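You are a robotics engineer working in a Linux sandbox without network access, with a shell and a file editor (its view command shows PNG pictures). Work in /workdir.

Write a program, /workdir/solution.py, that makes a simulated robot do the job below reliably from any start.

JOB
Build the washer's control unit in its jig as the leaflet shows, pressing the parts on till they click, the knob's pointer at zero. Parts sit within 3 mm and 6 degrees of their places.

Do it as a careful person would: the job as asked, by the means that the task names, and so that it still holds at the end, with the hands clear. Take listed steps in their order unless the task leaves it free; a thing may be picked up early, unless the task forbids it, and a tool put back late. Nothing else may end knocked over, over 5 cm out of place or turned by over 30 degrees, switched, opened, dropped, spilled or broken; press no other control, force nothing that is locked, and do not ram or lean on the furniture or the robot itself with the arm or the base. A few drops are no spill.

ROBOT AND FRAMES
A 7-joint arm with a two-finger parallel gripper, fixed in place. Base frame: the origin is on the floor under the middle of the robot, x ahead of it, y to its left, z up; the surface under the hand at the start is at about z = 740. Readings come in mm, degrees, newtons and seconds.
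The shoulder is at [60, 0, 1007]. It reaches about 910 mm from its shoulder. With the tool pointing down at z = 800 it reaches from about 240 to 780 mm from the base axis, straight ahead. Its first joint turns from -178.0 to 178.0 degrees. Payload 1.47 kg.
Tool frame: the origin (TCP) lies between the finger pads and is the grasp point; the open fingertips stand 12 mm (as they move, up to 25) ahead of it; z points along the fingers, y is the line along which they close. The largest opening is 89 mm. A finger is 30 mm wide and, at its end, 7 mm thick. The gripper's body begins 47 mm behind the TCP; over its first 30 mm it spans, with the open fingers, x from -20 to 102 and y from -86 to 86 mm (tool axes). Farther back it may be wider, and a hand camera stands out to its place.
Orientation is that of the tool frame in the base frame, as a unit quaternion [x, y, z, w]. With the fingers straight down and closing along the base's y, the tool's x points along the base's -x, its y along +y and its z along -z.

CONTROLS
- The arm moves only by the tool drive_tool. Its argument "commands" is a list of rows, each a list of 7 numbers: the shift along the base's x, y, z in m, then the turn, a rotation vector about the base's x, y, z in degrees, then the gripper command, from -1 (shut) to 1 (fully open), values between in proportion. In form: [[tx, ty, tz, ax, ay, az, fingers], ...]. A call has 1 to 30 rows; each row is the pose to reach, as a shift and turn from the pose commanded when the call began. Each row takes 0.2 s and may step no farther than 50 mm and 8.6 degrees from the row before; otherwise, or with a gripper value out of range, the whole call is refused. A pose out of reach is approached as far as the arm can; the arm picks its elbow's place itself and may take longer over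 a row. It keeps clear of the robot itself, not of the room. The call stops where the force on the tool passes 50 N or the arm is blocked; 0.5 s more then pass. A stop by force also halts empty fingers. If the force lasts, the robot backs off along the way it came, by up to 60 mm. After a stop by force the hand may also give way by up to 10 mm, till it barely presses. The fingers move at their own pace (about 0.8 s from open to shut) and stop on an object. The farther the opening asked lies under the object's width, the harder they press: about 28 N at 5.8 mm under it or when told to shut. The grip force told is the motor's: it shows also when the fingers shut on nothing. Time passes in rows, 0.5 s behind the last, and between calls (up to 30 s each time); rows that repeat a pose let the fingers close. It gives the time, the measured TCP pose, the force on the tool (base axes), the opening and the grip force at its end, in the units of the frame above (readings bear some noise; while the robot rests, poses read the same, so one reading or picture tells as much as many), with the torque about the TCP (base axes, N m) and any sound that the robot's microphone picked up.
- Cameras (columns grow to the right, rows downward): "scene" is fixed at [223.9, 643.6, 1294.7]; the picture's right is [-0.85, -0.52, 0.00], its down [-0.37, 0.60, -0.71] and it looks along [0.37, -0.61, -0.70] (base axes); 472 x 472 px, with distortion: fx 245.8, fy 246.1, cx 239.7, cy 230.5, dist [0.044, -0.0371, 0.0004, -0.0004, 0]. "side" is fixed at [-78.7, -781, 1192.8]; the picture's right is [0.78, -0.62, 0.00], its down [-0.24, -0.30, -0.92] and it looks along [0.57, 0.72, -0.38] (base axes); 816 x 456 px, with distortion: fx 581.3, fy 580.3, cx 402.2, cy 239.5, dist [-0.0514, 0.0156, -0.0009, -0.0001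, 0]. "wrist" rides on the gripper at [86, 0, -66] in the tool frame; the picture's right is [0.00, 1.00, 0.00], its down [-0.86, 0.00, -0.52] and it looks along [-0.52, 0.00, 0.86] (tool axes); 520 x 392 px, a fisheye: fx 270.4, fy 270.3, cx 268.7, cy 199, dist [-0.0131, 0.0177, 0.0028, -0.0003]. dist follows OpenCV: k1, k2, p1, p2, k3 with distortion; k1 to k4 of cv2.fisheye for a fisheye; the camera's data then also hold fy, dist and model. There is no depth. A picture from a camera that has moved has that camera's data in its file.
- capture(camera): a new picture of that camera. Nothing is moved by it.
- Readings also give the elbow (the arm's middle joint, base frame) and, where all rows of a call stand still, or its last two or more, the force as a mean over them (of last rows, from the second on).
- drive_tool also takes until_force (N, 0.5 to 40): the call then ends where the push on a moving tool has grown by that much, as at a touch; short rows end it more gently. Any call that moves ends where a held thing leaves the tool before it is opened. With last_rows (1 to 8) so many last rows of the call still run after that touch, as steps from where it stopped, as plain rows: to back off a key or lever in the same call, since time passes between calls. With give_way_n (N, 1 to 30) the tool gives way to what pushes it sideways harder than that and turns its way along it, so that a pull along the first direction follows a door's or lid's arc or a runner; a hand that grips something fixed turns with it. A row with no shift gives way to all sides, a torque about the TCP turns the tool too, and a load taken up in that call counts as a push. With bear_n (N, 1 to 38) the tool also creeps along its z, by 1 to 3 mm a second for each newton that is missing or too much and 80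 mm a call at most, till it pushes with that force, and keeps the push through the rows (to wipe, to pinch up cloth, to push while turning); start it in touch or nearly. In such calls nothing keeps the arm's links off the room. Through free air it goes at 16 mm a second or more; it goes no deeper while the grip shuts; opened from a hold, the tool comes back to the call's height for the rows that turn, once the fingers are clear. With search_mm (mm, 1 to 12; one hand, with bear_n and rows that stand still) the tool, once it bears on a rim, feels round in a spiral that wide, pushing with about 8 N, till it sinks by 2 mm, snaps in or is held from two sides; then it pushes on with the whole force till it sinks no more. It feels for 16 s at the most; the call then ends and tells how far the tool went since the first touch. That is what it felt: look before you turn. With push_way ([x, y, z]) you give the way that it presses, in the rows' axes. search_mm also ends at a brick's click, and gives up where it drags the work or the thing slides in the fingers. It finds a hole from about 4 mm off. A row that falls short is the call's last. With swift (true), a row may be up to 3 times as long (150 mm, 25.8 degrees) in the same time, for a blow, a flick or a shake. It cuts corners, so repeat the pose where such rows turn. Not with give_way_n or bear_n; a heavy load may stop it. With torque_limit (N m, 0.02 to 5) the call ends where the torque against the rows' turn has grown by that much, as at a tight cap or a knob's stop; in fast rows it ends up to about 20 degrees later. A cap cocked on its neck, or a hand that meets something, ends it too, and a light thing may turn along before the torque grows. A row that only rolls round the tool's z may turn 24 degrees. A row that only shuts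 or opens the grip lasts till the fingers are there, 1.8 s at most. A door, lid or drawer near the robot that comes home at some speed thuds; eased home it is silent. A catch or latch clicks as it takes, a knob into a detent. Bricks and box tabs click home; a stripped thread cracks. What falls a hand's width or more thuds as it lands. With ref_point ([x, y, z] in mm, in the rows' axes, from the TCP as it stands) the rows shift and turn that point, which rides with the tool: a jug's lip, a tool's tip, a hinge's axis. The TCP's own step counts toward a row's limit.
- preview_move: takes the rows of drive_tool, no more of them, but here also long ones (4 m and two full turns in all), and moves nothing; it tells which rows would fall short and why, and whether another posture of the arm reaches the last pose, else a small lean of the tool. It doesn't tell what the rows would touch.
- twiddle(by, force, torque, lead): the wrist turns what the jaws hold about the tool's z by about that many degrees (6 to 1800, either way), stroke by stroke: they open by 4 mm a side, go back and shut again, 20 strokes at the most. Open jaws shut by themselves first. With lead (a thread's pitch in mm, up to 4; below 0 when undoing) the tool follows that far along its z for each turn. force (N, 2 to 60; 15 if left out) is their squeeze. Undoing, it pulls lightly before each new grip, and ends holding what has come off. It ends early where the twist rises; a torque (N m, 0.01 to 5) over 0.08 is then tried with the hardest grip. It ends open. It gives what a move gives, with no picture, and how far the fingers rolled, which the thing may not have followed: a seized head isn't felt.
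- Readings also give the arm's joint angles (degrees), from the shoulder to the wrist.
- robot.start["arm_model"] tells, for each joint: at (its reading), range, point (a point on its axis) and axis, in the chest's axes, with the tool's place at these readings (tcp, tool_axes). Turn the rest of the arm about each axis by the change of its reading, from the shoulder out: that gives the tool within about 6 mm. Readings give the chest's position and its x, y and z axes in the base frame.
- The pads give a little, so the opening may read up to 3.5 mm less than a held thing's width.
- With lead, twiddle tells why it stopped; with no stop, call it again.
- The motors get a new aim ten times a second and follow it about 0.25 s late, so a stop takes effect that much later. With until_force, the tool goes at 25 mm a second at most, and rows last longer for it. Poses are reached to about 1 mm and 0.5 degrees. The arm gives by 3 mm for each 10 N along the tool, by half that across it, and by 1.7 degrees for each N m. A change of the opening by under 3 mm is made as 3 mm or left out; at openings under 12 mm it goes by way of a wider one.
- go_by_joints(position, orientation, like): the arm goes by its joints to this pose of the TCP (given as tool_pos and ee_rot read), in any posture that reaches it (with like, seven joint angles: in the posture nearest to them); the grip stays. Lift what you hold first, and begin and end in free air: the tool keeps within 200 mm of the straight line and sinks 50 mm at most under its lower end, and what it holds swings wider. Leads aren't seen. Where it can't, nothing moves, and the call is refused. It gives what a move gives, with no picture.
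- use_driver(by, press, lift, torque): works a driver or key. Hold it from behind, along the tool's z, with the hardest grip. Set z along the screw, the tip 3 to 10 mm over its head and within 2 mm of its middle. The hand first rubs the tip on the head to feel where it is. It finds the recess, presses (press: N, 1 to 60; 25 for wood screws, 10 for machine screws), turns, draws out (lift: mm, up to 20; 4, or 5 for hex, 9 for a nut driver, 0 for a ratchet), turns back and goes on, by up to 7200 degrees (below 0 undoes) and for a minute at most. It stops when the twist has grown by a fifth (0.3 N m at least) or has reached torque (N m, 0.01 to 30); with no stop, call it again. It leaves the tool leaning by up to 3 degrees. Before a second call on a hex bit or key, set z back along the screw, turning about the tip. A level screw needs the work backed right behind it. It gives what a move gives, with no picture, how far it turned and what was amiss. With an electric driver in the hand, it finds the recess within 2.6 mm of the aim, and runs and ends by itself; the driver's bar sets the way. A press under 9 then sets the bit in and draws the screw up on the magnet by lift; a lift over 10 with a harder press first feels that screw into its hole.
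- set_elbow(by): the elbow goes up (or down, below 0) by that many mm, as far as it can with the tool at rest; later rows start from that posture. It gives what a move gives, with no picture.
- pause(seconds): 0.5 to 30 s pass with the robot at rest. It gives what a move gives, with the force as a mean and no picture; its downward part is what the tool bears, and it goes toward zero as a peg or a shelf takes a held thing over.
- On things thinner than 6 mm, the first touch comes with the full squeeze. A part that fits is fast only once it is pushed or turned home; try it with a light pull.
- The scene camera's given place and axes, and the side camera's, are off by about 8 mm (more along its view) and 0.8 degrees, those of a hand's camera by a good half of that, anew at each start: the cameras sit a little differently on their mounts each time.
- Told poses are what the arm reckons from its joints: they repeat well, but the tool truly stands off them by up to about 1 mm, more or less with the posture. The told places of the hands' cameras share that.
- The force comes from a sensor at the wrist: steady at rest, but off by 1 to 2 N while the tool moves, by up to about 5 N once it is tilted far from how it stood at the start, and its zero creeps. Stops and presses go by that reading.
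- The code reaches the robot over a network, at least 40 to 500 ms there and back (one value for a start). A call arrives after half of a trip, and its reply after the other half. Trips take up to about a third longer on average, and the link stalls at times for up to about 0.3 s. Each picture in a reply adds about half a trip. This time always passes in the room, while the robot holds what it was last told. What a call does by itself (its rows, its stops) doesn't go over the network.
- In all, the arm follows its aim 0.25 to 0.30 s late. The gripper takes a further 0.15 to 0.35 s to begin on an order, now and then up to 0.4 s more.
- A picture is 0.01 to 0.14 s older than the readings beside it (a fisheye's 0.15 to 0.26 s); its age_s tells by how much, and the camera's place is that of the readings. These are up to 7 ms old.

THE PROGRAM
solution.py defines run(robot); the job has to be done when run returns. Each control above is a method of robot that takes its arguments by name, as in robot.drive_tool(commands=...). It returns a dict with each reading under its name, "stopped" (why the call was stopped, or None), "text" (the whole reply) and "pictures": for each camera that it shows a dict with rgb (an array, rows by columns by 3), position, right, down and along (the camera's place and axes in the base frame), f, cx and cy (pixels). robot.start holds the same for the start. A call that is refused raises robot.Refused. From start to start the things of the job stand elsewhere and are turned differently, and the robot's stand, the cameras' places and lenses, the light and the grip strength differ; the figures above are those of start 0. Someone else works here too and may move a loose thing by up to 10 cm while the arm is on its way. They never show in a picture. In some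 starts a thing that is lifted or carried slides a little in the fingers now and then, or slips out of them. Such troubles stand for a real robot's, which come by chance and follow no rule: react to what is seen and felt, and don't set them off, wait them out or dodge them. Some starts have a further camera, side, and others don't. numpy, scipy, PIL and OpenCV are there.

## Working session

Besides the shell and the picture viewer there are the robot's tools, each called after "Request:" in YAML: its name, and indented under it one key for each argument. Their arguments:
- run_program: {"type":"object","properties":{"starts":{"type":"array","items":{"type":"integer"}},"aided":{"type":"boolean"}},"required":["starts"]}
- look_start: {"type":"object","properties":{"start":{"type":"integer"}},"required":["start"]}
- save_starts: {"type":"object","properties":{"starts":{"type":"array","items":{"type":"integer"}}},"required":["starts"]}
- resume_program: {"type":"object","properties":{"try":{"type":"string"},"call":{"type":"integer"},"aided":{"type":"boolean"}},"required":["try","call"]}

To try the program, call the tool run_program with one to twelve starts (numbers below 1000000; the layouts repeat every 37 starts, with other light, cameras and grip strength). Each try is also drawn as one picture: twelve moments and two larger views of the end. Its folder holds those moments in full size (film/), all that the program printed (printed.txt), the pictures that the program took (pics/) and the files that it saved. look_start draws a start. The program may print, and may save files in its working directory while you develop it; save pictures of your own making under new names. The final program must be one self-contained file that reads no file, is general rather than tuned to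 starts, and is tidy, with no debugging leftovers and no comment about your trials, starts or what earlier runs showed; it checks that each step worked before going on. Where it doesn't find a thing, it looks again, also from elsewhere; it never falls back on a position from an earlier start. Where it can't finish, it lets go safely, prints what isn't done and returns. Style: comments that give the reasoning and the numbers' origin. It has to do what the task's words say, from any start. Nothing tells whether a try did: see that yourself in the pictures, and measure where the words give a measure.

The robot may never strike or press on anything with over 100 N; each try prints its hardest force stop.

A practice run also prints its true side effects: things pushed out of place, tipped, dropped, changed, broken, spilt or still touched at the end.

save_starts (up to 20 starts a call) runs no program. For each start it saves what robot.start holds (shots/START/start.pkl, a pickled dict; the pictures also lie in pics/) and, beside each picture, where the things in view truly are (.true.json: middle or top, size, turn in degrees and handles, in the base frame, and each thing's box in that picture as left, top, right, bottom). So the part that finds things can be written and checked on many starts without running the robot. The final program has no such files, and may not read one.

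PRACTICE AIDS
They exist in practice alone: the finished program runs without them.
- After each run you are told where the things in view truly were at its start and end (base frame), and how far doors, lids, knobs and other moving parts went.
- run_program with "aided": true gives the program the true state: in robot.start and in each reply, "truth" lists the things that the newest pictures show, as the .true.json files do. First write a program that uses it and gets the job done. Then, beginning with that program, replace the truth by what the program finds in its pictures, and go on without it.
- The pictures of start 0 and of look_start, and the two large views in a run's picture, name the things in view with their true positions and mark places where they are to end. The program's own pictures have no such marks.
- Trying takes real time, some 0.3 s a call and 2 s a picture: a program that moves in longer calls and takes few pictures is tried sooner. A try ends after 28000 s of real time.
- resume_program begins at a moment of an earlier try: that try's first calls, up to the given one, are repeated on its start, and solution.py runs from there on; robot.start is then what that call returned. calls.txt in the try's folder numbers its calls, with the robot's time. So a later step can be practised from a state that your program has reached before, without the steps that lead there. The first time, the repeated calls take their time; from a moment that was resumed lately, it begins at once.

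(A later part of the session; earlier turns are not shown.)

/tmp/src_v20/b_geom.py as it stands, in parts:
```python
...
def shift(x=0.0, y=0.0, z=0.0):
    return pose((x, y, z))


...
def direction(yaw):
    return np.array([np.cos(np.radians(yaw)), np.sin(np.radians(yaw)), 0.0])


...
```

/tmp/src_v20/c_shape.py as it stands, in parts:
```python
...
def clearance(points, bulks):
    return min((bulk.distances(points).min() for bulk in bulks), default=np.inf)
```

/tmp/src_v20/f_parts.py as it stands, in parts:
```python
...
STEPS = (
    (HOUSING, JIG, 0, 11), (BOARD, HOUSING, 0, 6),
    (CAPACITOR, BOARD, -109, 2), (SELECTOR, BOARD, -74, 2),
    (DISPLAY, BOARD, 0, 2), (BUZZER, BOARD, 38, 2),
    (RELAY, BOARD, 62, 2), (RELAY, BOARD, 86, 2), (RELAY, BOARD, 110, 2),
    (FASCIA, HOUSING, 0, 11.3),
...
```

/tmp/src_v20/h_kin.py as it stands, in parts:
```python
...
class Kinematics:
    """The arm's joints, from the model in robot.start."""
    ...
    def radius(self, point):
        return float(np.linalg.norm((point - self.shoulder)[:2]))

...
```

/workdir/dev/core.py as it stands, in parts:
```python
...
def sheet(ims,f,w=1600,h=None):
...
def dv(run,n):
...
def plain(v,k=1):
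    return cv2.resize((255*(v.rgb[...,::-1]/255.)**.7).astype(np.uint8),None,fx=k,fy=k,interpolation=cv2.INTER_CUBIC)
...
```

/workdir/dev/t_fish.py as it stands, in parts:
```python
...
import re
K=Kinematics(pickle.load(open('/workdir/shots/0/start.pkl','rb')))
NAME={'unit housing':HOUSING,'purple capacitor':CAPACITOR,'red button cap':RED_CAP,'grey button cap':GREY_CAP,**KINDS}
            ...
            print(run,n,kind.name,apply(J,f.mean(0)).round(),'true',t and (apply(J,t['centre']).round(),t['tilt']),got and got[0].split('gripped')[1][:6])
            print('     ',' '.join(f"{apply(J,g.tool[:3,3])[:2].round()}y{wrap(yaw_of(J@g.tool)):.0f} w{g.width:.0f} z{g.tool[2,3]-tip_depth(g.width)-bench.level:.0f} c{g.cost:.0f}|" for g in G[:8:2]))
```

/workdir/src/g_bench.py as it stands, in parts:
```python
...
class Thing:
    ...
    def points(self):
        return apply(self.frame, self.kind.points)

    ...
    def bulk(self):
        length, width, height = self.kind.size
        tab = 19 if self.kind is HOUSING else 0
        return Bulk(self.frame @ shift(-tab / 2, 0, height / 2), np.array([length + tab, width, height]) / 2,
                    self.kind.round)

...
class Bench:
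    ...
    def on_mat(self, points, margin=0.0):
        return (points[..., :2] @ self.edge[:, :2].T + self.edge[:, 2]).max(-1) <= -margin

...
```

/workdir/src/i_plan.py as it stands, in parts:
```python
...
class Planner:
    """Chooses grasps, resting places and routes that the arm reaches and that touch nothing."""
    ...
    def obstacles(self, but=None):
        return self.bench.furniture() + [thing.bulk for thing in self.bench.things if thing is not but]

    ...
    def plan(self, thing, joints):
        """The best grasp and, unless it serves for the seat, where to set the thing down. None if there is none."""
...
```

Request:
run_program:
  starts: [42,45,46,52,54,55,56,58,61,62,63,39]
  aided: true

```text
start 42: the program ran to its end; ended at 1061 s after 639 calls; force stops 0; side effects: none; picture: runs/022_start42/film.png
truly, at the start (base frame, mm): unit housing middle [114.0, 434.0, 748.0], turned 126.0 degrees; circuit board middle [147.0, 568.0, 750.0], turned -43.0 degrees; purple capacitor middle [493.0, 174.0, 749.0], turned -64.0 degrees; selector switch middle [534.0, 235.0, 751.0], turned 30.0 degrees; display module middle [711.0, 157.0, 748.0], turned -57.0 degrees; buzzer middle [516.0, 65.0, 748.0], turned 36.0 degrees; relay middle [257.0, 280.0, 748.0], turned -154.0 degrees; relay middle [667.0, 409.0, 748.0], turned -105.0 degrees; relay middle [496.0, 448.0, 748.0], turned 68.0 degrees; fascia middle [264.0, 688.0, 753.0], turned 144.0 degrees; display bezel middle [387.0, 216.0, 744.0], turned -26.0 degrees; dial ring middle [554.0, -31.0, 744.0], turned 109.0 degrees; programme knob middle [693.0, 222.0, 752.0], turned -173.0 degrees; red button cap middle [697.0, 327.0, 746.0], turned -61.0 degrees;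 grey button cap middle [807.0, 222.0, 746.0], turned -158.0 degrees; grey button cap middle [576.0, 334.0, 746.0], turned -165.0 degrees
truly, at the end (base frame, mm): unit housing middle [392.0, 392.0, 759.0], turned -45.0 degrees; circuit board middle [399.0, 386.0, 767.0], turned -45.0 degrees; purple capacitor middle [322.0, 463.0, 768.0], turned -124.0 degrees; selector switch middle [346.0, 438.0, 777.0], turned -135.0 degrees; display module middle [399.0, 386.0, 768.0], turned -45.0 degrees; buzzer middle [425.0, 359.0, 767.0], turned 171.0 degrees; relay middle [459.0, 325.0, 768.0], turned -44.0 degrees; relay middle [476.0, 308.0, 768.0], turned -44.0 degrees; relay middle [442.0, 342.0, 768.0], turned 135.0 degrees; fascia middle [399.0, 385.0, 776.0], turned -45.0 degrees; display bezel middle [399.0, 385.0, 787.0], turned -45.0 degrees; dial ring middle [346.0, 438.0, 787.0], turned 139.0 degrees; programme knob middle [346.0, 438.0, 795.0], turned -44.0 degrees; red button cap middle [318.0, 466.0, 788.0], turned 100.0 degrees; grey button cap middle [447.0, 337.0, 788.0], turned -169.0 degrees; grey button cap middle [431.0, 353.0, 788.0], turned -75.0 degrees

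start 45: the program ran to its end; ended at 931 s after 568 calls; force stops 0; side effects: none; picture: runs/022_start45/film.png
truly, at the start (base frame, mm): unit housing middle [365.0, 544.0, 748.0], turned -92.0 degrees; circuit board middle [394.0, 277.0, 750.0], turned 6.0 degrees; purple capacitor middle [586.0, -347.0, 749.0], turned -17.0 degrees; selector switch middle [340.0, 185.0, 751.0], turned 148.0 degrees; display module middle [338.0, -69.0, 748.0], turned 94.0 degrees; buzzer middle [546.0, -195.0, 748.0], turned 40.0 degrees; relay middle [323.0, 128.0, 748.0], turned -107.0 degrees; relay middle [393.0, -399.0, 748.0], turned -84.0 degrees; relay middle [612.0, 30.0, 748.0], turned 76.0 degrees; fascia middle [607.0, 468.0, 753.0], turned 32.0 degrees; display bezel middle [599.0, -92.0, 744.0], turned -50.0 degrees; dial ring middle [296.0, 73.0, 744.0], turned 5.0 degrees; programme knob middle [735.0, -257.0, 752.0], turned 38.0 degrees; red button cap middle [380.0, -308.0, 746.0], turned 169.0 degrees; grey button cap middle [339.0, -440.0, 746.0], turned 109.0 degrees; grey button cap middle [536.0, 78.0, 746.0], turned -162.0 degrees
truly, at the end (base frame, mm): unit housing middle [456.0, 100.0, 759.0], turned -90.0 degrees; circuit board middle [456.0, 90.0, 767.0], turned -90.0 degrees; purple capacitor middle [456.0, 199.0, 768.0], turned -106.0 degrees; selector switch middle [456.0, 164.0, 777.0], turned 89.0 degrees; display module middle [456.0, 90.0, 768.0], turned 90.0 degrees; buzzer middle [455.0, 52.0, 767.0], turned -125.0 degrees; relay middle [455.0, 28.0, 768.0], turned 90.0 degrees; relay middle [455.0, -20.0, 768.0], turned 90.0 degrees; relay middle [455.0, 4.0, 768.0], turned -90.0 degrees; fascia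 middle [456.0, 90.0, 776.0], turned -90.0 degrees; display bezel middle [456.0, 90.0, 787.0], turned 90.0 degrees; dial ring middle [456.0, 164.0, 787.0], turned -162.0 degrees; programme knob middle [456.0, 164.0, 795.0], turned -90.0 degrees; red button cap middle [456.0, 204.0, 788.0], turned 109.0 degrees; grey button cap middle [455.0, 0.0, 788.0], turned -13.0 degrees; grey button cap middle [455.0, 44.0, 788.0], turned -72.0 degrees

start 46: the program ran to its end; ended at 1106 s after 570 calls; force stops 0; side effects: none; picture: runs/022_start46/film.png
truly, at the start (base frame, mm): unit housing middle [324.0, 525.0, 748.0], turned -105.0 degrees; circuit board middle [447.0, 475.0, 750.0], turned -91.0 degrees; purple capacitor middle [457.0, -84.0, 749.0], turned 144.0 degrees; selector switch middle [591.0, 99.0, 751.0], turned -84.0 degrees; display module middle [333.0, -160.0, 748.0], turned -72.0 degrees; buzzer middle [529.0, -291.0, 748.0], turned 58.0 degrees; relay middle [580.0, 158.0, 748.0], turned -112.0 degrees; relay middle [595.0, -25.0, 748.0], turned -133.0 degrees; relay middle [438.0, -249.0, 748.0], turned -162.0 degrees; fascia middle [682.0, 479.0, 753.0], turned 63.0 degrees; display bezel middle [692.0, -174.0, 744.0], turned 51.0 degrees; dial ring middle [307.0, -65.0, 744.0], turned 34.0 degrees; programme knob middle [619.0, -85.0, 752.0], turned -44.0 degrees; red button cap middle [374.0, -343.0, 746.0], turned -101.0 degrees; grey button cap middle [465.0, -170.0, 746.0], turned 85.0 degrees; grey button cap middle [288.0, 31.0, 746.0], turned 86.0 degrees
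truly, at the end (base frame, mm): unit housing middle [455.0, 149.0, 759.0], turned -90.0 degrees; circuit board middle [455.0, 139.0, 767.0], turned -90.0 degrees; purple capacitor middle [455.0, 248.0, 768.0], turned 70.0 degrees; selector switch middle [455.0, 213.0, 777.0], turned 179.0 degrees; display module middle [455.0, 139.0, 768.0], turned 90.0 degrees; buzzer middle [454.0, 101.0, 767.0], turned -77.0 degrees; relay middle [454.0, 77.0, 768.0], turned 90.0 degrees; relay middle [454.0, 53.0, 768.0], turned 88.0 degrees; relay middle [454.0, 29.0, 768.0], turned 90.0 degrees; fascia middle [455.0, 139.0, 776.0], turned -90.0 degrees; display bezel middle [455.0, 139.0, 787.0], turned -90.0 degrees; dial ring middle [455.0, 213.0, 787.0], turned -44.0 degrees; programme knob middle [455.0, 213.0, 795.0], turned -91.0 degrees; red button cap middle [455.0, 253.0, 788.0], turned 168.0 degrees; grey button cap middle [454.0, 49.0, 788.0], turned -66.0 degrees; grey button cap middle [455.0, 93.0, 788.0], turned 161.0 degrees

start 52: the program ran to its end; ended at 249 s after 187 calls; force stops 0; side effects: none; picture: runs/022_start52/film.png
truly, at the start (base frame, mm): unit housing middle [314.0, 174.0, 748.0], turned -89.0 degrees; circuit board middle [407.0, 308.0, 750.0], turned 93.0 degrees; purple capacitor middle [302.0, -34.0, 749.0], turned -51.0 degrees; selector switch middle [618.0, -261.0, 751.0], turned 113.0 degrees; display module middle [396.0, -376.0, 748.0], turned 121.0 degrees; buzzer middle [456.0, -411.0, 748.0], turned -57.0 degrees; relay middle [574.0, -103.0, 748.0], turned 79.0 degrees; relay middle [449.0, -454.0, 748.0], turned -161.0 degrees; relay middle [349.0, -168.0, 748.0], turned 125.0 degrees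; fascia middle [591.0, 327.0, 753.0], turned -160.0 degrees; display bezel middle [429.0, -248.0, 744.0], turned 9.0 degrees; dial ring middle [550.0, -166.0, 744.0], turned 152.0 degrees; programme knob middle [602.0, -50.0, 752.0], turned 68.0 degrees; red button cap middle [651.0, -335.0, 746.0], turned -9.0 degrees; grey button cap middle [563.0, 30.0, 746.0], turned -15.0 degrees; grey button cap middle [479.0, -331.0, 746.0], turned 69.0 degrees
truly, at the end (base frame, mm): unit housing middle [348.0, 220.0, 748.0], turned -87.0 degrees; circuit board middle [407.0, 308.0, 750.0], turned 93.0 degrees; purple capacitor middle [302.0, -34.0, 749.0], turned -51.0 degrees; selector switch middle [618.0, -261.0, 751.0], turned 113.0 degrees; display module middle [396.0, -376.0, 748.0], turned 121.0 degrees; buzzer middle [456.0, -411.0, 748.0], turned -57.0 degrees; relay middle [574.0, -103.0, 748.0], turned 79.0 degrees; relay middle [449.0, -454.0, 748.0], turned -161.0 degrees; relay middle [349.0, -168.0, 748.0], turned 125.0 degrees; fascia middle [591.0, 327.0, 753.0], turned -160.0 degrees; display bezel middle [429.0, -248.0, 744.0], turned 9.0 degrees; dial ring middle [550.0, -166.0, 744.0], turned 152.0 degrees; programme knob middle [602.0, -50.0, 752.0], turned 68.0 degrees; red button cap middle [651.0, -335.0, 746.0], turned -9.0 degrees; grey button cap middle [563.0, 30.0, 746.0], turned -15.0 degrees; grey button cap middle [479.0, -331.0, 746.0], turned 69.0 degrees
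Stopped: the housing could not be picked up. Not fitted: housing, circuit board, capacitor, selector switch, display module, buzzer, relay, relay, relay, fascia, dial ring, display bezel, programme knob, red cap, grey cap, grey cap, grey cap, green cap

start 54: the program ran to its end; ended at 1047 s after 625 calls; force stops 0; side effects: none; picture: runs/022_start54/film.png
truly, at the start (base frame, mm): unit housing middle [376.0, 426.0, 748.0], turned -107.0 degrees; circuit board middle [489.0, 396.0, 750.0], turned -88.0 degrees; purple capacitor middle [394.0, -376.0, 749.0], turned -114.0 degrees; selector switch middle [666.0, -142.0, 751.0], turned -113.0 degrees; display module middle [592.0, -403.0, 748.0], turned 59.0 degrees; buzzer middle [758.0, -384.0, 748.0], turned -180.0 degrees; relay middle [379.0, 22.0, 748.0], turned -25.0 degrees; relay middle [325.0, -267.0, 748.0], turned 75.0 degrees; relay middle [391.0, -57.0, 748.0], turned -5.0 degrees; fascia middle [629.0, 246.0, 753.0], turned 101.0 degrees; display bezel middle [405.0, -280.0, 744.0], turned -24.0 degrees; dial ring middle [530.0, -156.0, 744.0], turned 60.0 degrees; programme knob middle [629.0, 81.0, 752.0], turned -102.0 degrees; red button cap middle [612.0, -88.0, 746.0], turned -26.0 degrees; grey button cap middle [570.0, -222.0, 746.0], turned -124.0 degrees; grey button cap middle [600.0, 23.0, 746.0], turned 175.0 degrees
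truly, at the end (base frame, mm): unit housing middle [504.0, 101.0, 759.0], turned -90.0 degrees; circuit board middle [505.0, 91.0, 767.0], turned -90.0 degrees; purple capacitor middle [505.0, 200.0, 768.0], turned 111.0 degrees; selector switch middle [505.0, 165.0, 777.0], turned 90.0 degrees; display module middle [505.0, 91.0, 768.0], turned 90.0 degrees; buzzer middle [504.0, 53.0, 767.0], turned -89.0 degrees; relay middle [504.0, 29.0, 768.0], turned 89.0 degrees; relay middle [504.0, -19.0, 768.0], turned -90.0 degrees; relay middle [504.0, 5.0, 768.0], turned 91.0 degrees; fascia middle [504.0, 91.0, 776.0], turned -90.0 degrees; display bezel middle [504.0, 91.0, 787.0], turned 90.0 degrees; dial ring middle [504.0, 165.0, 787.0], turned 69.0 degrees; programme knob middle [505.0, 165.0, 795.0], turned -89.0 degrees; red button cap middle [504.0, 205.0, 788.0], turned -26.0 degrees; grey button cap middle [504.0, 23.0, 788.0], turned -34.0 degrees; grey button cap middle [504.0, 45.0, 788.0], turned -121.0 degrees

start 55: the program ran to its end; ended at 887 s after 535 calls; force stops 0; side effects: none; picture: runs/022_start55/film.png
truly, at the start (base frame, mm): unit housing middle [375.0, 520.0, 748.0], turned -90.0 degrees; circuit board middle [486.0, 449.0, 750.0], turned -96.0 degrees; purple capacitor middle [736.0, -230.0, 749.0], turned -62.0 degrees; selector switch middle [401.0, 48.0, 751.0], turned 16.0 degrees; display module middle [439.0, -210.0, 748.0], turned 72.0 degrees; buzzer middle [395.0, -281.0, 748.0], turned 53.0 degrees; relay middle [371.0, -238.0, 748.0], turned -73.0 degrees; relay middle [614.0, -26.0, 748.0], turned -53.0 degrees; relay middle [593.0, -126.0, 748.0], turned 138.0 degrees; fascia middle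 [596.0, 416.0, 753.0], turned -97.0 degrees; display bezel middle [502.0, -436.0, 744.0], turned 33.0 degrees; dial ring middle [469.0, -352.0, 744.0], turned -16.0 degrees; programme knob middle [356.0, -190.0, 752.0], turned -72.0 degrees; red button cap middle [592.0, 77.0, 746.0], turned 111.0 degrees; grey button cap middle [528.0, -320.0, 746.0], turned -23.0 degrees; grey button cap middle [521.0, -225.0, 746.0], turned -167.0 degrees
truly, at the end (base frame, mm): unit housing middle [504.0, 101.0, 759.0], turned -90.0 degrees; circuit board middle [505.0, 91.0, 767.0], turned -90.0 degrees; purple capacitor middle [505.0, 200.0, 768.0], turned -155.0 degrees; selector switch middle [505.0, 165.0, 777.0], turned 0.0 degrees; display module middle [505.0, 91.0, 768.0], turned 90.0 degrees; buzzer middle [505.0, 53.0, 767.0], turned -82.0 degrees; relay middle [504.0, -19.0, 768.0], turned 90.0 degrees; relay middle [505.0, 29.0, 768.0], turned 89.0 degrees; relay middle [504.0, 5.0, 768.0], turned -90.0 degrees; fascia middle [504.0, 91.0, 776.0], turned -90.0 degrees; display bezel middle [504.0, 91.0, 787.0], turned 90.0 degrees; dial ring middle [505.0, 165.0, 787.0], turned -105.0 degrees; programme knob middle [505.0, 165.0, 795.0], turned -91.0 degrees; red button cap middle [505.0, 205.0, 788.0], turned 6.0 degrees; grey button cap middle [504.0, 23.0, 788.0], turned 171.0 degrees; grey button cap middle [504.0, 45.0, 788.0], turned -62.0 degrees

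start 56: the program ran to its end; ended at 1117 s after 725 calls; force stops 0; side effects: none; picture: runs/022_start56/film.png
truly, at the start (base frame, mm): unit housing middle [300.0, 506.0, 748.0], turned -82.0 degrees; circuit board middle [686.0, 395.0, 750.0], turned -73.0 degrees; purple capacitor middle [651.0, -31.0, 749.0], turned -26.0 degrees; selector switch middle [381.0, -149.0, 751.0], turned 12.0 degrees; display module middle [534.0, -226.0, 748.0], turned 22.0 degrees; buzzer middle [287.0, 37.0, 748.0], turned 76.0 degrees; relay middle [588.0, 0.0, 748.0], turned 107.0 degrees; relay middle [524.0, -152.0, 748.0], turned -169.0 degrees; relay middle [648.0, -269.0, 748.0], turned 55.0 degrees; fascia middle [451.0, 424.0, 753.0], turned 114.0 degrees; display bezel middle [347.0, -221.0, 744.0], turned -33.0 degrees; dial ring middle [437.0, -408.0, 744.0], turned 95.0 degrees; programme knob middle [548.0, -67.0, 752.0], turned 96.0 degrees; red button cap middle [319.0, -95.0, 746.0], turned -78.0 degrees; grey button cap middle [365.0, -279.0, 746.0], turned 79.0 degrees; grey button cap middle [623.0, -92.0, 746.0], turned 5.0 degrees
truly, at the end (base frame, mm): unit housing middle [454.0, 101.0, 759.0], turned -90.0 degrees; circuit board middle [454.0, 91.0, 767.0], turned -90.0 degrees; purple capacitor middle [455.0, 200.0, 768.0], turned 109.0 degrees; selector switch middle [455.0, 165.0, 777.0], turned 180.0 degrees; display module middle [454.0, 91.0, 768.0], turned 90.0 degrees; buzzer middle [454.0, 53.0, 767.0], turned 168.0 degrees; relay middle [454.0, 5.0, 768.0], turned -90.0 degrees; relay middle [454.0, 29.0, 768.0], turned -90.0 degrees; relay middle [454.0, -19.0, 768.0], turned -90.0 degrees; fascia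 middle [454.0, 91.0, 776.0], turned -90.0 degrees; display bezel middle [454.0, 91.0, 787.0], turned 90.0 degrees; dial ring middle [454.0, 165.0, 787.0], turned 137.0 degrees; programme knob middle [455.0, 165.0, 795.0], turned -90.0 degrees; red button cap middle [455.0, 205.0, 788.0], turned 105.0 degrees; grey button cap middle [454.0, 1.0, 788.0], turned -91.0 degrees; grey button cap middle [454.0, 23.0, 788.0], turned -175.0 degrees

start 58: the program ran to its end; ended at 1203 s after 819 calls; force stops 0; side effects: wj temp on the floor; picture: runs/022_start58/film.png
truly, at the start (base frame, mm): unit housing middle [83.0, 522.0, 748.0], turned -46.0 degrees; circuit board middle [170.0, 645.0, 750.0], turned -35.0 degrees; purple capacitor middle [597.0, 201.0, 749.0], turned -108.0 degrees; selector switch middle [289.0, 320.0, 751.0], turned -106.0 degrees; display module middle [320.0, 260.0, 748.0], turned -149.0 degrees; buzzer middle [758.0, 294.0, 748.0], turned 100.0 degrees; relay middle [549.0, 369.0, 748.0], turned -14.0 degrees; relay middle [505.0, 454.0, 748.0], turned -88.0 degrees; relay middle [664.0, 305.0, 748.0], turned -158.0 degrees; fascia middle [363.0, 630.0, 753.0], turned -30.0 degrees; display bezel middle [692.0, 48.0, 744.0], turned 115.0 degrees; dial ring middle [664.0, -49.0, 744.0], turned 74.0 degrees; programme knob middle [621.0, 146.0, 752.0], turned -2.0 degrees; red button cap middle [410.0, 243.0, 746.0], turned 34.0 degrees; grey button cap middle [401.0, 155.0, 746.0], turned -174.0 degrees; grey button cap middle [819.0, 192.0, 746.0], turned -8.0 degrees
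truly, at the end (base frame, mm): unit housing middle [393.0, 393.0, 759.0], turned -45.0 degrees; circuit board middle [400.0, 386.0, 767.0], turned -45.0 degrees; purple capacitor middle [323.0, 463.0, 768.0], turned -152.0 degrees; selector switch middle [348.0, 438.0, 777.0], turned 46.0 degrees; display module middle [400.0, 386.0, 768.0], turned -45.0 degrees; buzzer middle [427.0, 359.0, 767.0], turned 77.0 degrees; relay middle [461.0, 325.0, 768.0], turned 134.0 degrees; relay middle [444.0, 342.0, 768.0], turned 135.0 degrees; relay middle [478.0, 308.0, 768.0], turned -45.0 degrees; fascia middle [400.0, 386.0, 776.0], turned -45.0 degrees; display bezel middle [400.0, 386.0, 787.0], turned 135.0 degrees; dial ring middle [348.0, 438.0, 787.0], turned 104.0 degrees; programme knob middle [348.0, 438.0, 795.0], turned -45.0 degrees; red button cap middle [319.0, 466.0, 788.0], turned -57.0 degrees; grey button cap middle [456.0, 848.0, 7.0], turned 1.0 degrees; grey button cap middle [448.0, 338.0, 788.0], turned 127.0 degrees
Stopped: no grey cap was found. Not fitted: grey cap, green cap

start 61: the program ran to its end; ended at 911 s after 587 calls; force stops 0; side effects: none; picture: runs/022_start61/film.png
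truly, at the start (base frame, mm): unit housing middle [45.0, 476.0, 748.0], turned 148.0 degrees; circuit board middle [65.0, 648.0, 750.0], turned 134.0 degrees; purple capacitor middle [439.0, 409.0, 749.0], turned 82.0 degrees; selector switch middle [712.0, 167.0, 751.0], turned -104.0 degrees; display module middle [486.0, 150.0, 748.0], turned -97.0 degrees; buzzer middle [544.0, 162.0, 748.0], turned 120.0 degrees; relay middle [630.0, -114.0, 748.0], turned 50.0 degrees; relay middle [231.0, 300.0, 748.0], turned 26.0 degrees; relay middle [453.0, 498.0, 748.0], turned -115.0 degrees; fascia middle [272.0, 685.0, 753.0], turned 160.0 degrees; display bezel middle [556.0, 51.0, 744.0], turned -61.0 degrees; dial ring middle [523.0, 411.0, 744.0], turned -65.0 degrees; programme knob middle [827.0, 133.0, 752.0], turned -35.0 degrees; red button cap middle [437.0, 16.0, 746.0], turned -127.0 degrees; grey button cap middle [311.0, 247.0, 746.0], turned -122.0 degrees; grey button cap middle [639.0, 156.0, 746.0], turned -175.0 degrees
truly, at the end (base frame, mm): unit housing middle [358.0, 357.0, 759.0], turned -45.0 degrees; circuit board middle [365.0, 350.0, 767.0], turned -45.0 degrees; purple capacitor middle [289.0, 427.0, 768.0], turned 36.0 degrees; selector switch middle [313.0, 402.0, 777.0], turned 136.0 degrees; display module middle [365.0, 350.0, 768.0], turned -45.0 degrees; buzzer middle [392.0, 323.0, 767.0], turned -121.0 degrees; relay middle [443.0, 272.0, 768.0], turned -45.0 degrees; relay middle [409.0, 306.0, 768.0], turned 135.0 degrees; relay middle [426.0, 289.0, 768.0], turned 136.0 degrees; fascia middle [365.0, 350.0, 776.0], turned -45.0 degrees; display bezel middle [365.0, 350.0, 787.0], turned -45.0 degrees; dial ring middle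 [313.0, 402.0, 787.0], turned -63.0 degrees; programme knob middle [313.0, 402.0, 795.0], turned -45.0 degrees; red button cap middle [285.0, 431.0, 788.0], turned -171.0 degrees; grey button cap middle [398.0, 317.0, 788.0], turned -167.0 degrees; grey button cap middle [413.0, 302.0, 788.0], turned -55.0 degrees

start 62: the program ran to its end; ended at 912 s after 575 calls; force stops 0; side effects: none; picture: runs/022_start62/film.png
truly, at the start (base frame, mm): unit housing middle [66.0, 511.0, 748.0], turned -63.0 degrees; circuit board middle [110.0, 637.0, 750.0], turned -49.0 degrees; purple capacitor middle [541.0, 268.0, 749.0], turned -41.0 degrees; selector switch middle [606.0, 377.0, 751.0], turned 63.0 degrees; display module middle [252.0, 369.0, 748.0], turned -47.0 degrees; buzzer middle [543.0, 198.0, 748.0], turned 129.0 degrees; relay middle [211.0, 320.0, 748.0], turned -175.0 degrees; relay middle [778.0, 148.0, 748.0], turned -28.0 degrees; relay middle [649.0, 308.0, 748.0], turned 90.0 degrees; fascia middle [245.0, 712.0, 753.0], turned 114.0 degrees; display bezel middle [340.0, 269.0, 744.0], turned -32.0 degrees; dial ring middle [562.0, 19.0, 744.0], turned -112.0 degrees; programme knob middle [534.0, 465.0, 752.0], turned -26.0 degrees; red button cap middle [455.0, 195.0, 746.0], turned 65.0 degrees; grey button cap middle [447.0, 239.0, 746.0], turned 109.0 degrees; grey button cap middle [581.0, 85.0, 746.0], turned -129.0 degrees
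truly, at the end (base frame, mm): unit housing middle [357.0, 428.0, 759.0], turned -45.0 degrees; circuit board middle [364.0, 421.0, 767.0], turned -45.0 degrees; purple capacitor middle [287.0, 499.0, 768.0], turned -119.0 degrees; selector switch middle [311.0, 474.0, 777.0], turned -135.0 degrees; display module middle [364.0, 421.0, 768.0], turned -45.0 degrees; buzzer middle [390.0, 394.0, 767.0], turned -112.0 degrees; relay middle [407.0, 377.0, 768.0], turned -45.0 degrees; relay middle [441.0, 343.0, 768.0], turned 135.0 degrees; relay middle [424.0, 360.0, 768.0], turned -45.0 degrees; fascia middle [364.0, 421.0, 776.0], turned -45.0 degrees; display bezel middle [364.0, 421.0, 787.0], turned -45.0 degrees; dial ring middle [312.0, 474.0, 787.0], turned -157.0 degrees; programme knob middle [311.0, 474.0, 795.0], turned -44.0 degrees; red button cap middle [284.0, 502.0, 788.0], turned 5.0 degrees; grey button cap middle [412.0, 373.0, 788.0], turned -71.0 degrees; grey button cap middle [427.0, 357.0, 788.0], turned 6.0 degrees

start 63: the program ran to its end; ended at 943 s after 554 calls; force stops 0; side effects: none; picture: runs/022_start63/film.png
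truly, at the start (base frame, mm): unit housing middle [-14.0, 626.0, 748.0], turned -35.0 degrees; circuit board middle [84.0, 716.0, 750.0], turned 132.0 degrees; purple capacitor middle [149.0, 436.0, 749.0], turned 178.0 degrees; selector switch middle [754.0, 147.0, 751.0], turned -120.0 degrees; display module middle [324.0, 262.0, 748.0], turned 27.0 degrees; buzzer middle [609.0, 78.0, 748.0], turned 5.0 degrees; relay middle [516.0, 235.0, 748.0], turned 127.0 degrees; relay middle [441.0, 287.0, 748.0], turned 27.0 degrees; relay middle [260.0, 310.0, 748.0], turned 63.0 degrees; fascia middle [299.0, 679.0, 753.0], turned -28.0 degrees; display bezel middle [492.0, 119.0, 744.0], turned -88.0 degrees; dial ring middle [510.0, 553.0, 744.0], turned 35.0 degrees; programme knob middle [564.0, 476.0, 752.0], turned 71.0 degrees; red button cap middle [602.0, 221.0, 746.0], turned -94.0 degrees; grey button cap middle [467.0, 476.0, 746.0], turned -35.0 degrees; grey button cap middle [318.0, 194.0, 746.0], turned -67.0 degrees
truly, at the end (base frame, mm): unit housing middle [321.0, 463.0, 759.0], turned -45.0 degrees; circuit board middle [328.0, 456.0, 767.0], turned -45.0 degrees; purple capacitor middle [251.0, 533.0, 768.0], turned 43.0 degrees; selector switch middle [276.0, 508.0, 777.0], turned 45.0 degrees; display module middle [328.0, 456.0, 768.0], turned 135.0 degrees; relay middle [406.0, 378.0, 768.0], turned 135.0 degrees; relay middle [372.0, 412.0, 768.0], turned 135.0 degrees; fascia middle [328.0, 456.0, 776.0], turned -45.0 degrees; display bezel middle [328.0, 456.0, 787.0], turned -45.0 degrees; dial ring middle [276.0, 508.0, 787.0], turned -91.0 degrees; programme knob middle [276.0, 508.0, 795.0], turned -44.0 degrees; red button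 cap middle [248.0, 536.0, 788.0], turned -153.0 degrees; grey button cap middle [376.0, 408.0, 788.0], turned 101.0 degrees; grey button cap middle [392.0, 392.0, 788.0], turned 53.0 degrees; grey button cap middle [361.0, 423.0, 788.0], turned -109.0 degrees; green button cap middle [407.0, 377.0, 788.0], turned -105.0 degrees

start 39: the program ran to its end; ended at 892 s after 586 calls; force stops 0; side effects: none; picture: runs/022_start39/film.png
truly, at the start (base frame, mm): unit housing middle [81.0, 580.0, 748.0], turned -46.0 degrees; circuit board middle [170.0, 717.0, 750.0], turned -58.0 degrees; purple capacitor middle [244.0, 451.0, 749.0], turned 177.0 degrees; selector switch middle [588.0, 336.0, 751.0], turned -131.0 degrees; display module middle [577.0, 55.0, 748.0], turned -106.0 degrees; buzzer middle [308.0, 336.0, 748.0], turned -67.0 degrees; relay middle [490.0, 246.0, 748.0], turned 84.0 degrees; relay middle [305.0, 290.0, 748.0], turned -110.0 degrees; relay middle [347.0, 270.0, 748.0], turned 87.0 degrees; fascia middle [302.0, 758.0, 753.0], turned -34.0 degrees; display bezel middle [670.0, 327.0, 744.0], turned 98.0 degrees; dial ring middle [699.0, 244.0, 744.0], turned 109.0 degrees; programme knob middle [561.0, 219.0, 752.0], turned 27.0 degrees; red button cap middle [462.0, 567.0, 746.0], turned -176.0 degrees; grey button cap middle [575.0, 380.0, 746.0], turned -139.0 degrees; grey button cap middle [390.0, 347.0, 746.0], turned 74.0 degrees
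truly, at the end (base frame, mm): unit housing middle [357.0, 498.0, 759.0], turned -45.0 degrees; circuit board middle [364.0, 491.0, 767.0], turned -45.0 degrees; purple capacitor middle [288.0, 568.0, 768.0], turned 131.0 degrees; selector switch middle [312.0, 544.0, 777.0], turned -135.0 degrees; display module middle [364.0, 491.0, 768.0], turned -46.0 degrees; buzzer middle [391.0, 464.0, 767.0], turned 22.0 degrees; relay middle [425.0, 430.0, 768.0], turned -46.0 degrees; relay middle [408.0, 447.0, 768.0], turned -46.0 degrees; relay middle [442.0, 413.0, 768.0], turned -46.0 degrees; fascia middle [364.0, 491.0, 776.0], turned -45.0 degrees; display bezel middle [364.0, 491.0, 787.0], turned 134.0 degrees; dial ring middle [312.0, 544.0, 787.0], turned 32.0 degrees; programme knob middle [312.0, 544.0, 795.0], turned -46.0 degrees; red button cap middle [284.0, 572.0, 788.0], turned 78.0 degrees; grey button cap middle [428.0, 427.0, 788.0], turned -4.0 degrees; grey button cap middle [412.0, 443.0, 788.0], turned 163.0 degrees
```

```bash
cd /workdir; sed -n '/===== housing/,$p' runs/022_start52/log.txt | cut -c1-200 | head -24; echo; sed -n '/===== grey cap 90/,$p' runs/022_start58/log.txt | cut -c1-170 | head -12; grep -c DROPPED runs/022_*/log.txt | tr '\n' ' '; grep -h -B3 DROPPED runs/022_*/log.txt | grep -E "gripped|DROPPED|!!" | cut -c1-150
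```

```text
  99.4 c61 v17 ===== housing 0
 103.3 c64 v18 refitted <housing [313.5 163.4] -89 b=0.71> 0.71
 103.3 c64 v18 seen housing <housing [313.5 163.4] -89 b=0.71> (<seat yaw -269 lean 0/0> None)
 110.3 c67 v18 gripped 5.90 59.40 27.80 [-1.4  -1.92 -6.84]
 110.3 c67 v18 NOTE bad grip
 126.4 c79 v21 looked round (<housing [348.7 209.9] -87 b=0.80>)
 126.4 c79 v21 seen housing None None
 126.4 c79 v21 NOTE no plan <housing [348.7 209.9] -87 b=0.80>
 133.2 c85 v23 looked round (<housing [348.9 210. ] -87 b=0.79>)
 133.2 c85 v23 NOTE no plan <housing [348.9 210. ] -87 b=0.79>
 139.9 c91 v25 looked round (<housing [348.9 210. ] -87 b=0.79>)
 139.9 c91 v25 NOTE no plan <housing [348.9 210. ] -87 b=0.79>
 146.8 c97 v27 looked round (<housing [348.8 209.7] -87 b=0.78>)
 146.8 c97 v27 NOTE no plan <housing [348.8 209.7] -87 b=0.78>
 153.6 c103 v29 looked round (<housing [348.8 209.7] -87 b=0.79>)
 153.6 c103 v29 NOTE no plan <housing [348.8 209.7] -87 b=0.79>
 160.5 c109 v31 looked round (<housing [348.9 210.1] -87 b=0.79>)
 160.5 c109 v31 NOTE no plan <housing [348.9 210.1] -87 b=0.79>
 167.3 c115 v33 looked round (<housing [348.8 210.1] -87 b=0.78>)
 167.3 c115 v33 NOTE no plan <housing [348.8 210.1] -87 b=0.78>
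 174.2 c121 v35 looked round (<housing [348.9 210. ] -87 b=0.78>)
 174.2 c121 v35 NOTE no plan <housing [348.9 210. ] -87 b=0.78>
 180.9 c127 v37 looked round (<housing [349.  210.1] -87 b=0.78>)
 180.9 c127 v37 NOTE no plan <housing [349.  210.1] -87 b=0.78>

1096.9 c716 v149 ===== grey cap 90
1129.5 c750 v160 stock 1 (<green cap [582.9 303. ] 0 b=0.65>)
1129.5 c750 v160 !! REFUSED it found no way there; nothing moved [ 189.94 -305.92  985.47] [-66.99 -39.75   0.   152.24  -0.    53.51   0.02] [-35.   -8.5  -4.2 148.6  -6
1169.8 c784 v171 stock 1 (<green cap [583.  302.6] 0 b=0.69>)
1203.0 c817 v182 stock 1 (<green cap [582.9 302.8] 0 b=0.54>)
1203.0 c817 v182 NOTE Traceback (most recent call last):
  File "solution.py", line 2035, in run
    builder.build(step)
    ~~~~~~~~~~~~~^^^^^^
  File "solution.py", line 2086, in _b
    _build(self, step); _DONE.append(STEPS.index(step))
    ~~~~~~^^^^^^^^^^^^
runs/022_start39/log.txt:0 runs/022_start42/log.txt:0 runs/022_start45/log.txt:0 runs/022_start46/log.txt:0 runs/022_start52/log.txt:0 runs/022_start54/log.txt:0 runs/022_start55/log.txt:0 runs/022_start56/log.txt:2 runs/022_start58/log.txt:4 runs/022_start61/log.txt:1 runs/022_start62/log.txt:0 runs/022_start63/log.txt:0  695.3 c471 v90 gripped 13.90 14.10 28.10 [ 0.17 -0.27  0.19]
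 698.8 c473 !! the held thing left the tool; the commanded pose is now the measured one ['heard: thud'] 0.0
 698.8 c473 v90 DROPPED [478.23 258.44 869.41] [-168.2   23.1  129.6]
 899.0 c597 v116 gripped 13.60 14.10 27.50 [-0.16  0.38 -0.21]
 903.7 c599 !! the held thing left the tool; the commanded pose is now the measured one ['heard: thud'] 0.0
 903.7 c599 v116 DROPPED [ 448.16 -102.93  867.11] [193.08  -8.08 127.3 ]
 102.3 c71 !! stopped in row 5: the held thing left the tool; the commanded pose is now the measured one [] 43.2
 102.3 c71 v19 DROPPED [ 90.66 514.68 872.75] [-310.09 -127.33  132.35]
 308.6 c209 v46 gripped 22.00 21.70 27.60 [ 0.03 -0.28  0.09]
 311.4 c211 !! the held thing left the tool; the commanded pose is now the measured one ['heard: thud'] 0.0
 311.4 c211 v46 DROPPED [327.74 271.57 870.  ] [  29.45 -131.75  129.6 ]
 562.4 c382 !! the held thing left the tool; the commanded pose is now the measured one ['heard: thud'] 21.6
 562.4 c382 v81 DROPPED [409.7  516.57 888.95] [-85.73  99.5  148.55]
 804.9 c541 v111 gripped 14.00 14.10 28.30 [-0.16  0.27 -0.42]
 809.0 c543 v111 DROPPED [432.72 353.3  867.1 ] [ 45.95   0.27 126.7 ]
 753.7 c488 v89 gripped 14.00 14.10 27.70 [-0.14 -0.42 -0.11]
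 758.0 c490 !! the held thing left the tool; the commanded pose is now the measured one ['heard: thud'] 0.0
 758.0 c490 v89 DROPPED [551.72 163.75 871.41] [263.07  -1.59 131.2 ]
```

```bash
cd /workdir; sed -n '/ 804.9 /,/===== grey cap 68/p' runs/022_start58/log.txt | grep -v "truth in" | cut -c1-170 | head -30; cat > /tmp/a.py <<'E'
exec(open('/workdir/dev/core.py').read())
sheet([plain(dv('022_start52',n)) for n in (18,19,20)],'/workdir/tmp/a.png')
E
python3 /tmp/a.py; cat runs/022_start52/calls.txt | sed -n 62,72p | cut -c1-200
```

```text
 804.9 c541 v111 gripped 14.00 14.10 28.30 [-0.16  0.27 -0.42]
 809.0 c543 v111 DROPPED [432.72 353.3  867.1 ] [ 45.95   0.27 126.7 ]
 814.7 c546 !! None ['heard: thud, thud'] 88.8
 817.3 c550 v113 looked round (<grey cap [687.7 277.1] 0 b=0.56> <grey cap [818.8 191.5] 0 b=0.52>)
 826.5 c556 v115 footprint None
 826.5 c556 v115 stray None () None
 838.8 c563 v118 examined 2 <grey cap [687.7 276.5] 0 b=0.60>
 844.7 c566 v119 seen grey cap <grey cap [688.  276.8] 0 b=0.60> (<seat yaw -150 lean 0/0> None)
 850.4 c569 v119 gripped 14.00 14.10 27.30 [-0.09  0.21 -0.32]
 855.7 c573 v120 base fascia ([-0.02  0.53] 0.02 0.63)
 855.7 c573 v120 held [-0.83  0.37  0.  ] [ 0. -0.  0.] 0.62
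 859.2 c575 v120 touch [-0.71  0.55  4.4 ] [ 0.11 -0.04  0.18] (-0.50 -0.90 0.30) False 14.00
 860.8 c576 v120 light [-0.56 -0.58 -0.5 ] [-0.32  0.13 -0.39] (-0.10 -1.00 11.30) True 14.00
 861.9 c577 v120 unloaded [-0.49 -0.65 -0.5 ] [-0.32  0.13 -0.39] (-0.20 -0.40 0.30) True 14.00
 873.8 c586 v122 base fascia ([-0.05  0.26] -0.02 0.67) ([-0.04  0.58] 0.04 0.59)
 873.8 c586 v122 inspected ([-0.52 -0.38] 0.00 0.50) ([-0.38  0.21] 0.00 0.66)
 873.8 c586 v122 ===== grey cap 68
62 101.7 s go_by_joints
63 103.3 s drive_tool
64 103.5 s capture
65 105.5 s drive_tool
66 107.9 s drive_tool
67 110.3 s drive_tool
68 112.5 s drive_tool
69 114.2 s drive_tool
70 115.8 s drive_tool
71 116.9 s go_by_joints
72 118.1 s drive_tool
```

View /workdir/tmp/a.png

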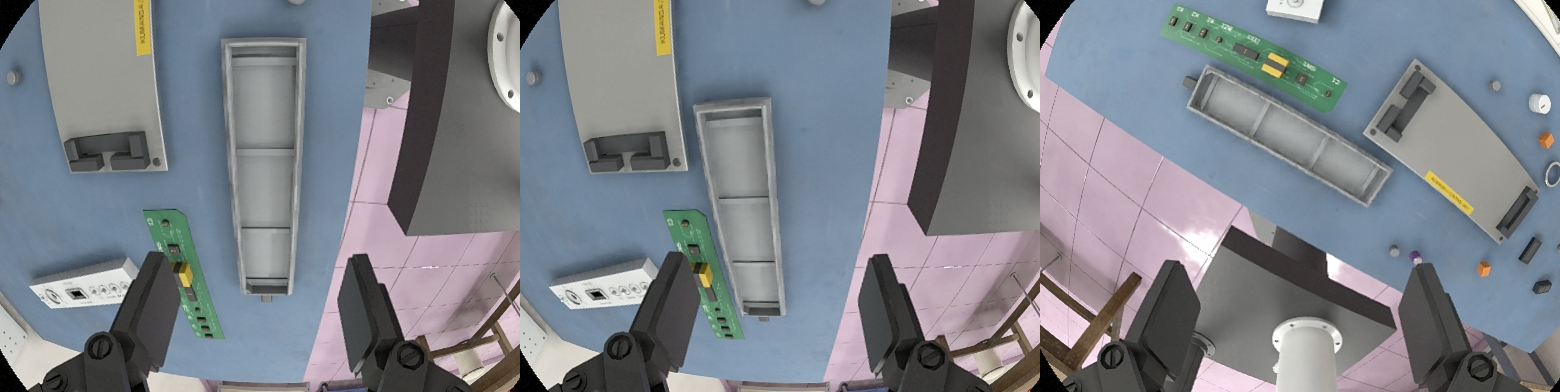

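```bash
cd /workdir; cat > dev/t_mover.py <<'E'
"""Finds things that moved between consecutive pictures without having been touched."""
import glob,pickle,numpy as np,re,sys
for run in sorted(glob.glob('/workdir/runs/01[4-9]_*')+glob.glob('/workdir/runs/02[0-9]_*')):
    L=open(run+'/log.txt').read().splitlines(); out=[]
    for i,l in enumerate(L):
        if '=====' in l: step=l.split('===== ')[1]; fell=False
        if 'DROPPED' in l or 'LET FALL' in l: fell=True
        if ('bad grip' in l or 'descent' in l or 'None None' in l) and not fell and (not out or out[-1][0]!=step):
            before=[x for x in L[:i] if ' seen ' in x and '<' in x or ' stock ' in x][-1:]; after=[x for x in L[i:] if ' seen ' in x and '<' in x or 'looked round (<' in x][:1]
            g=lambda x:re.search(r'\[(.*?)\] (-?\d+)',x[0]).groups() if x else None
            out.append((step,l.split()[0],re.sub(r'.*v\d+ ','',l)[:22],g(before) if before and 'seen' in before[0] else '',g(after)))
    if out: print(run.split('/')[-1],out)
E
python3 dev/t_mover.py | sed "s/[',]//g; s/  */ /g" | cut -c1-260
```

```text
015_start2 [(circuit board 0 203.9 seen circuit board Non (135.5 535.1 -68) (191.6 470.4 -68))]
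018_start10 [(housing 0 92.2 descent stopped [ 0.2 (297.5 321. -84) (289.8 249.5 -85))]
018_start11 [(buzzer 38 396.9 NOTE bad grip (520.8 115.9 0) (473. 200. 0))]
018_start6 [(display module 0 284.4 NOTE bad grip (589.4 39.9 50) (506. 29.6 48))]
020_start24 [(buzzer 38 647.7 NOTE bad grip (544.6 162.1 0) (591.3 235.5 0))]
020_start26 [(fascia 0 1017.7 NOTE bad grip (154.3 440.9 -42) (154.7 441.5 -42))]
021_start1 [(housing 0 100.4 NOTE bad grip (420. 470.7 -76) (438.3 524.3 -74))]
021_start23 [(dial ring -74 923.2 seen dial ring None No (593.6 405.1 -117) ( 286.3 -106.2 0))]
022_start52 [(housing 0 110.3 NOTE bad grip (313.5 163.4 -89) (348.7 209.9 -87))]
022_start54 [(capacitor -109 184.5 NOTE bad grip ( 394.8 -375.6 0) ( 455.1 -361.6 0))]
022_start56 [(housing 0 98.4 descent stopped [-0.3 (302.7 496.6 -81) (293.2 428.3 -81))]
022_start62 [(selector switch -74 218.1 NOTE bad grip (598. 361.6 63) (577.3 412.1 73))]
022_start63 [(fascia 0 508.6 NOTE bad grip (298.3 679.4 -28) (241.2 754.2 -26))]
```

```bash
cd /workdir; cat > dev/t_tight.py <<'E'
"""Moves each part by 55-100 mm to a tight spot and plans it through."""
from core import *
import collections
part=int(sys.argv[1]); rng=np.random.default_rng(part); which=sys.argv[2]; N=int(sys.argv[3])
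K=Kinematics(pickle.load(open('/workdir/shots/0/start.pkl','rb')))
def chain(P,th,J):
    uses=[]
    for _ in range(5):
        pl=P.plan(th,J)
        if pl is None: uses.append('NONE'); break
        g,place=pl; uses.append(g.use+(f'{g.width:.0f}' if g.use=='shift' else ''))
        if place is None: break
        P.bench.things.remove(th); th=Thing(th.kind,place[1]); P.bench.things.append(th)
    return uses,th
runs={}
for run in sorted(glob.glob('/workdir/runs/01[7-9]_*')+glob.glob('/workdir/runs/02[0-2]_*')): runs[int(run.split('start')[1])%37]=run.split('/')[-1]
C=collections.Counter(); fails=[]; t0=time.time(); worst=0
for s,run in sorted(runs.items())[part::2]:
    v=dv(run,16); P=Planner(K,v.bench); J=np.zeros(7); b=P.bench
    for step in STEPS:
        c=[t for t in b.things if t.kind is step[0]]
        if not c: continue
        b.things.remove(c[0]); ob=P.obstacles()
        for k in range(N if step[0].long==(which=='long') else 0):
            if time.time()-t0>500: break
            th=Thing(c[0].kind,shift(*direction(rng.uniform(0,360))*rng.uniform(55,100))@c[0].frame); pts=th.bulk.points()
            cl=clearance(pts,ob)
            if cl<5 or not b.on_mat(pts,5).all(): continue
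            if cl>25 and K.radius(th.middle)<700: C[(step[0].name,'free')]+=1; continue
            f=th.frame.copy(); b.things.append(th); t1=time.time(); uses,th=chain(P,th,J); b.things.remove(th); worst=max(worst,time.time()-t1)
            C[(step[0].name,'/'.join(uses))]+=1
            if 'NONE' in uses: fails.append((run,STEPS.index(step),f)); print(run,step[0].name,f'r={K.radius(f[:3,3]):.0f} cl={cl:.0f}',uses)
pickle.dump(fails,open(f'/tmp/tight{which}{part}.pkl','wb'))
for name in dict.fromkeys(a for a,_ in C): print(name,{b:n for (a,b),n in C.items() if a==name})
print(time.time()-t0,'worst',worst)
E
cd dev; (timeout 570 python3 t_tight.py 0 long 14 > /tmp/f0.txt 2>&1 &) ; timeout 570 python3 t_tight.py 1 long 14 > /tmp/f1.txt 2>&1; sleep 10; cat /tmp/f0.txt /tmp/f1.txt
```

```text
housing {'seat': 27, 'free': 35, 'shift59/seat': 5}
circuit board {'seat': 28, 'shift22/seat': 16, 'free': 71}
fascia {'free': 38, 'seat': 18, 'shift59/seat': 55, 'shift21/seat': 16}
32.644572496414185 worst 1.4572012424468994
021_start1 fascia r=916 cl=223 ['NONE']
022_start56 circuit board r=797 cl=22 ['NONE']
022_start56 circuit board r=832 cl=86 ['NONE']
022_start56 circuit board r=812 cl=34 ['NONE']
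022_start56 circuit board r=809 cl=55 ['NONE']
022_start56 circuit board r=799 cl=11 ['NONE']
housing {'seat': 12, 'free': 36, 'shift59/seat': 1}
circuit board {'free': 69, 'seat': 28, 'shift22/seat': 14, 'NONE': 5}
fascia {'shift59/seat': 74, 'shift21/seat': 12, 'NONE': 1, 'seat': 9, 'free': 37}
47.95277810096741 worst 1.854069471359253
```

```bash
cd /workdir/dev; (timeout 570 python3 t_tight.py 0 long 70 > /tmp/f0.txt 2>&1 &) ; timeout 570 python3 t_tight.py 1 long 70 > /tmp/f1.txt 2>&1; sleep 10; cat /tmp/f0.txt /tmp/f1.txt | sed "s/\['NONE'\]//; s/_start//" | tr '\n' ';'
```

```text
0180 housing r=573 cl=11 ;0180 housing r=584 cl=8 ;0214 fascia r=845 cl=21 ;0214 fascia r=856 cl=12 ;0214 fascia r=843 cl=11 ;0214 fascia r=839 cl=38 ;01810 housing r=455 cl=10 ;01810 housing r=451 cl=5 ;01810 housing r=423 cl=8 ;01810 housing r=460 cl=10 ;01810 housing r=436 cl=10 ;01810 housing r=450 cl=9 ;02014 housing r=611 cl=6 ;02014 housing r=613 cl=9 ;02014 housing r=604 cl=6 ;02014 housing r=599 cl=9 ;02122 housing r=546 cl=6 ;02122 housing r=550 cl=6 ;02122 housing r=543 cl=7 ;02122 housing r=546 cl=8 ;02261 housing r=525 cl=7 ;housing {'seat': 114, 'free': 199, 'NONE': 17, 'shift59/seat': 6};circuit board {'free': 396, 'seat': 132, 'shift22/seat': 86};fascia {'seat': 94, 'free': 195, 'shift59/seat': 256, 'shift21/seat': 68, 'NONE': 4};162.61070036888123 worst 1.7425956726074219;0211 fascia r=903 cl=188 ;0211 fascia r=912 cl=163 ;0211 fascia r=890 cl=222 ;0211 fascia r=903 cl=121 ;0211 fascia r=907 cl=161 ;0211 fascia r=899 cl=201 ;0211 fascia r=893 cl=133 ;0211 fascia r=909 cl=163 ;0211 fascia r=893 cl=223 ;0211 fascia r=893 cl=234 ;0211 fascia r=906 cl=203 ;0211 fascia r=922 cl=228 ;0211 fascia r=898 cl=238 ;0211 fascia r=921 cl=208 ;0211 fascia r=892 cl=98 ;0211 fascia r=921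 cl=203 ;0211 fascia r=909 cl=209 ;0211 fascia r=915 cl=213 ;0211 fascia r=888 cl=202 ;0211 fascia r=885 cl=210 ;0211 fascia r=910 cl=103 ;0211 fascia r=896 cl=128 ;0211 fascia r=916 cl=173 ;0211 fascia r=921 cl=131 ;0187 housing r=400 cl=8 ;02256 circuit board r=799 cl=80 ;02256 circuit board r=836 cl=124 ;02256 circuit board r=800 cl=73 ;02256 circuit board r=795 cl=10 ;02256 circuit board r=817 cl=45 ;02256 circuit board r=820 cl=72 ;02256 circuit board r=805 cl=116 ;02256 circuit board r=819 cl=102 ;02256 circuit board r=830 cl=93 ;02256 circuit board r=805 cl=117 ;02256 circuit board r=813 cl=85 ;02256 circuit board r=795 cl=46 ;02256 circuit board r=822 cl=128 ;02256 circuit board r=808 cl=117 ;02256 circuit board r=818 cl=87 ;02256 circuit board r=805 cl=109 ;housing {'seat': 81, 'free': 134, 'shift59/seat': 4, 'NONE': 1};circuit board {'shift22/seat': 96, 'free': 365, 'seat': 99, 'NONE': 16};fascia {'shift59/seat': 360, 'NONE': 24, 'shift21/seat': 42, 'free': 203, 'seat': 42};232.68837356567383 worst 1.767005443572998;
```

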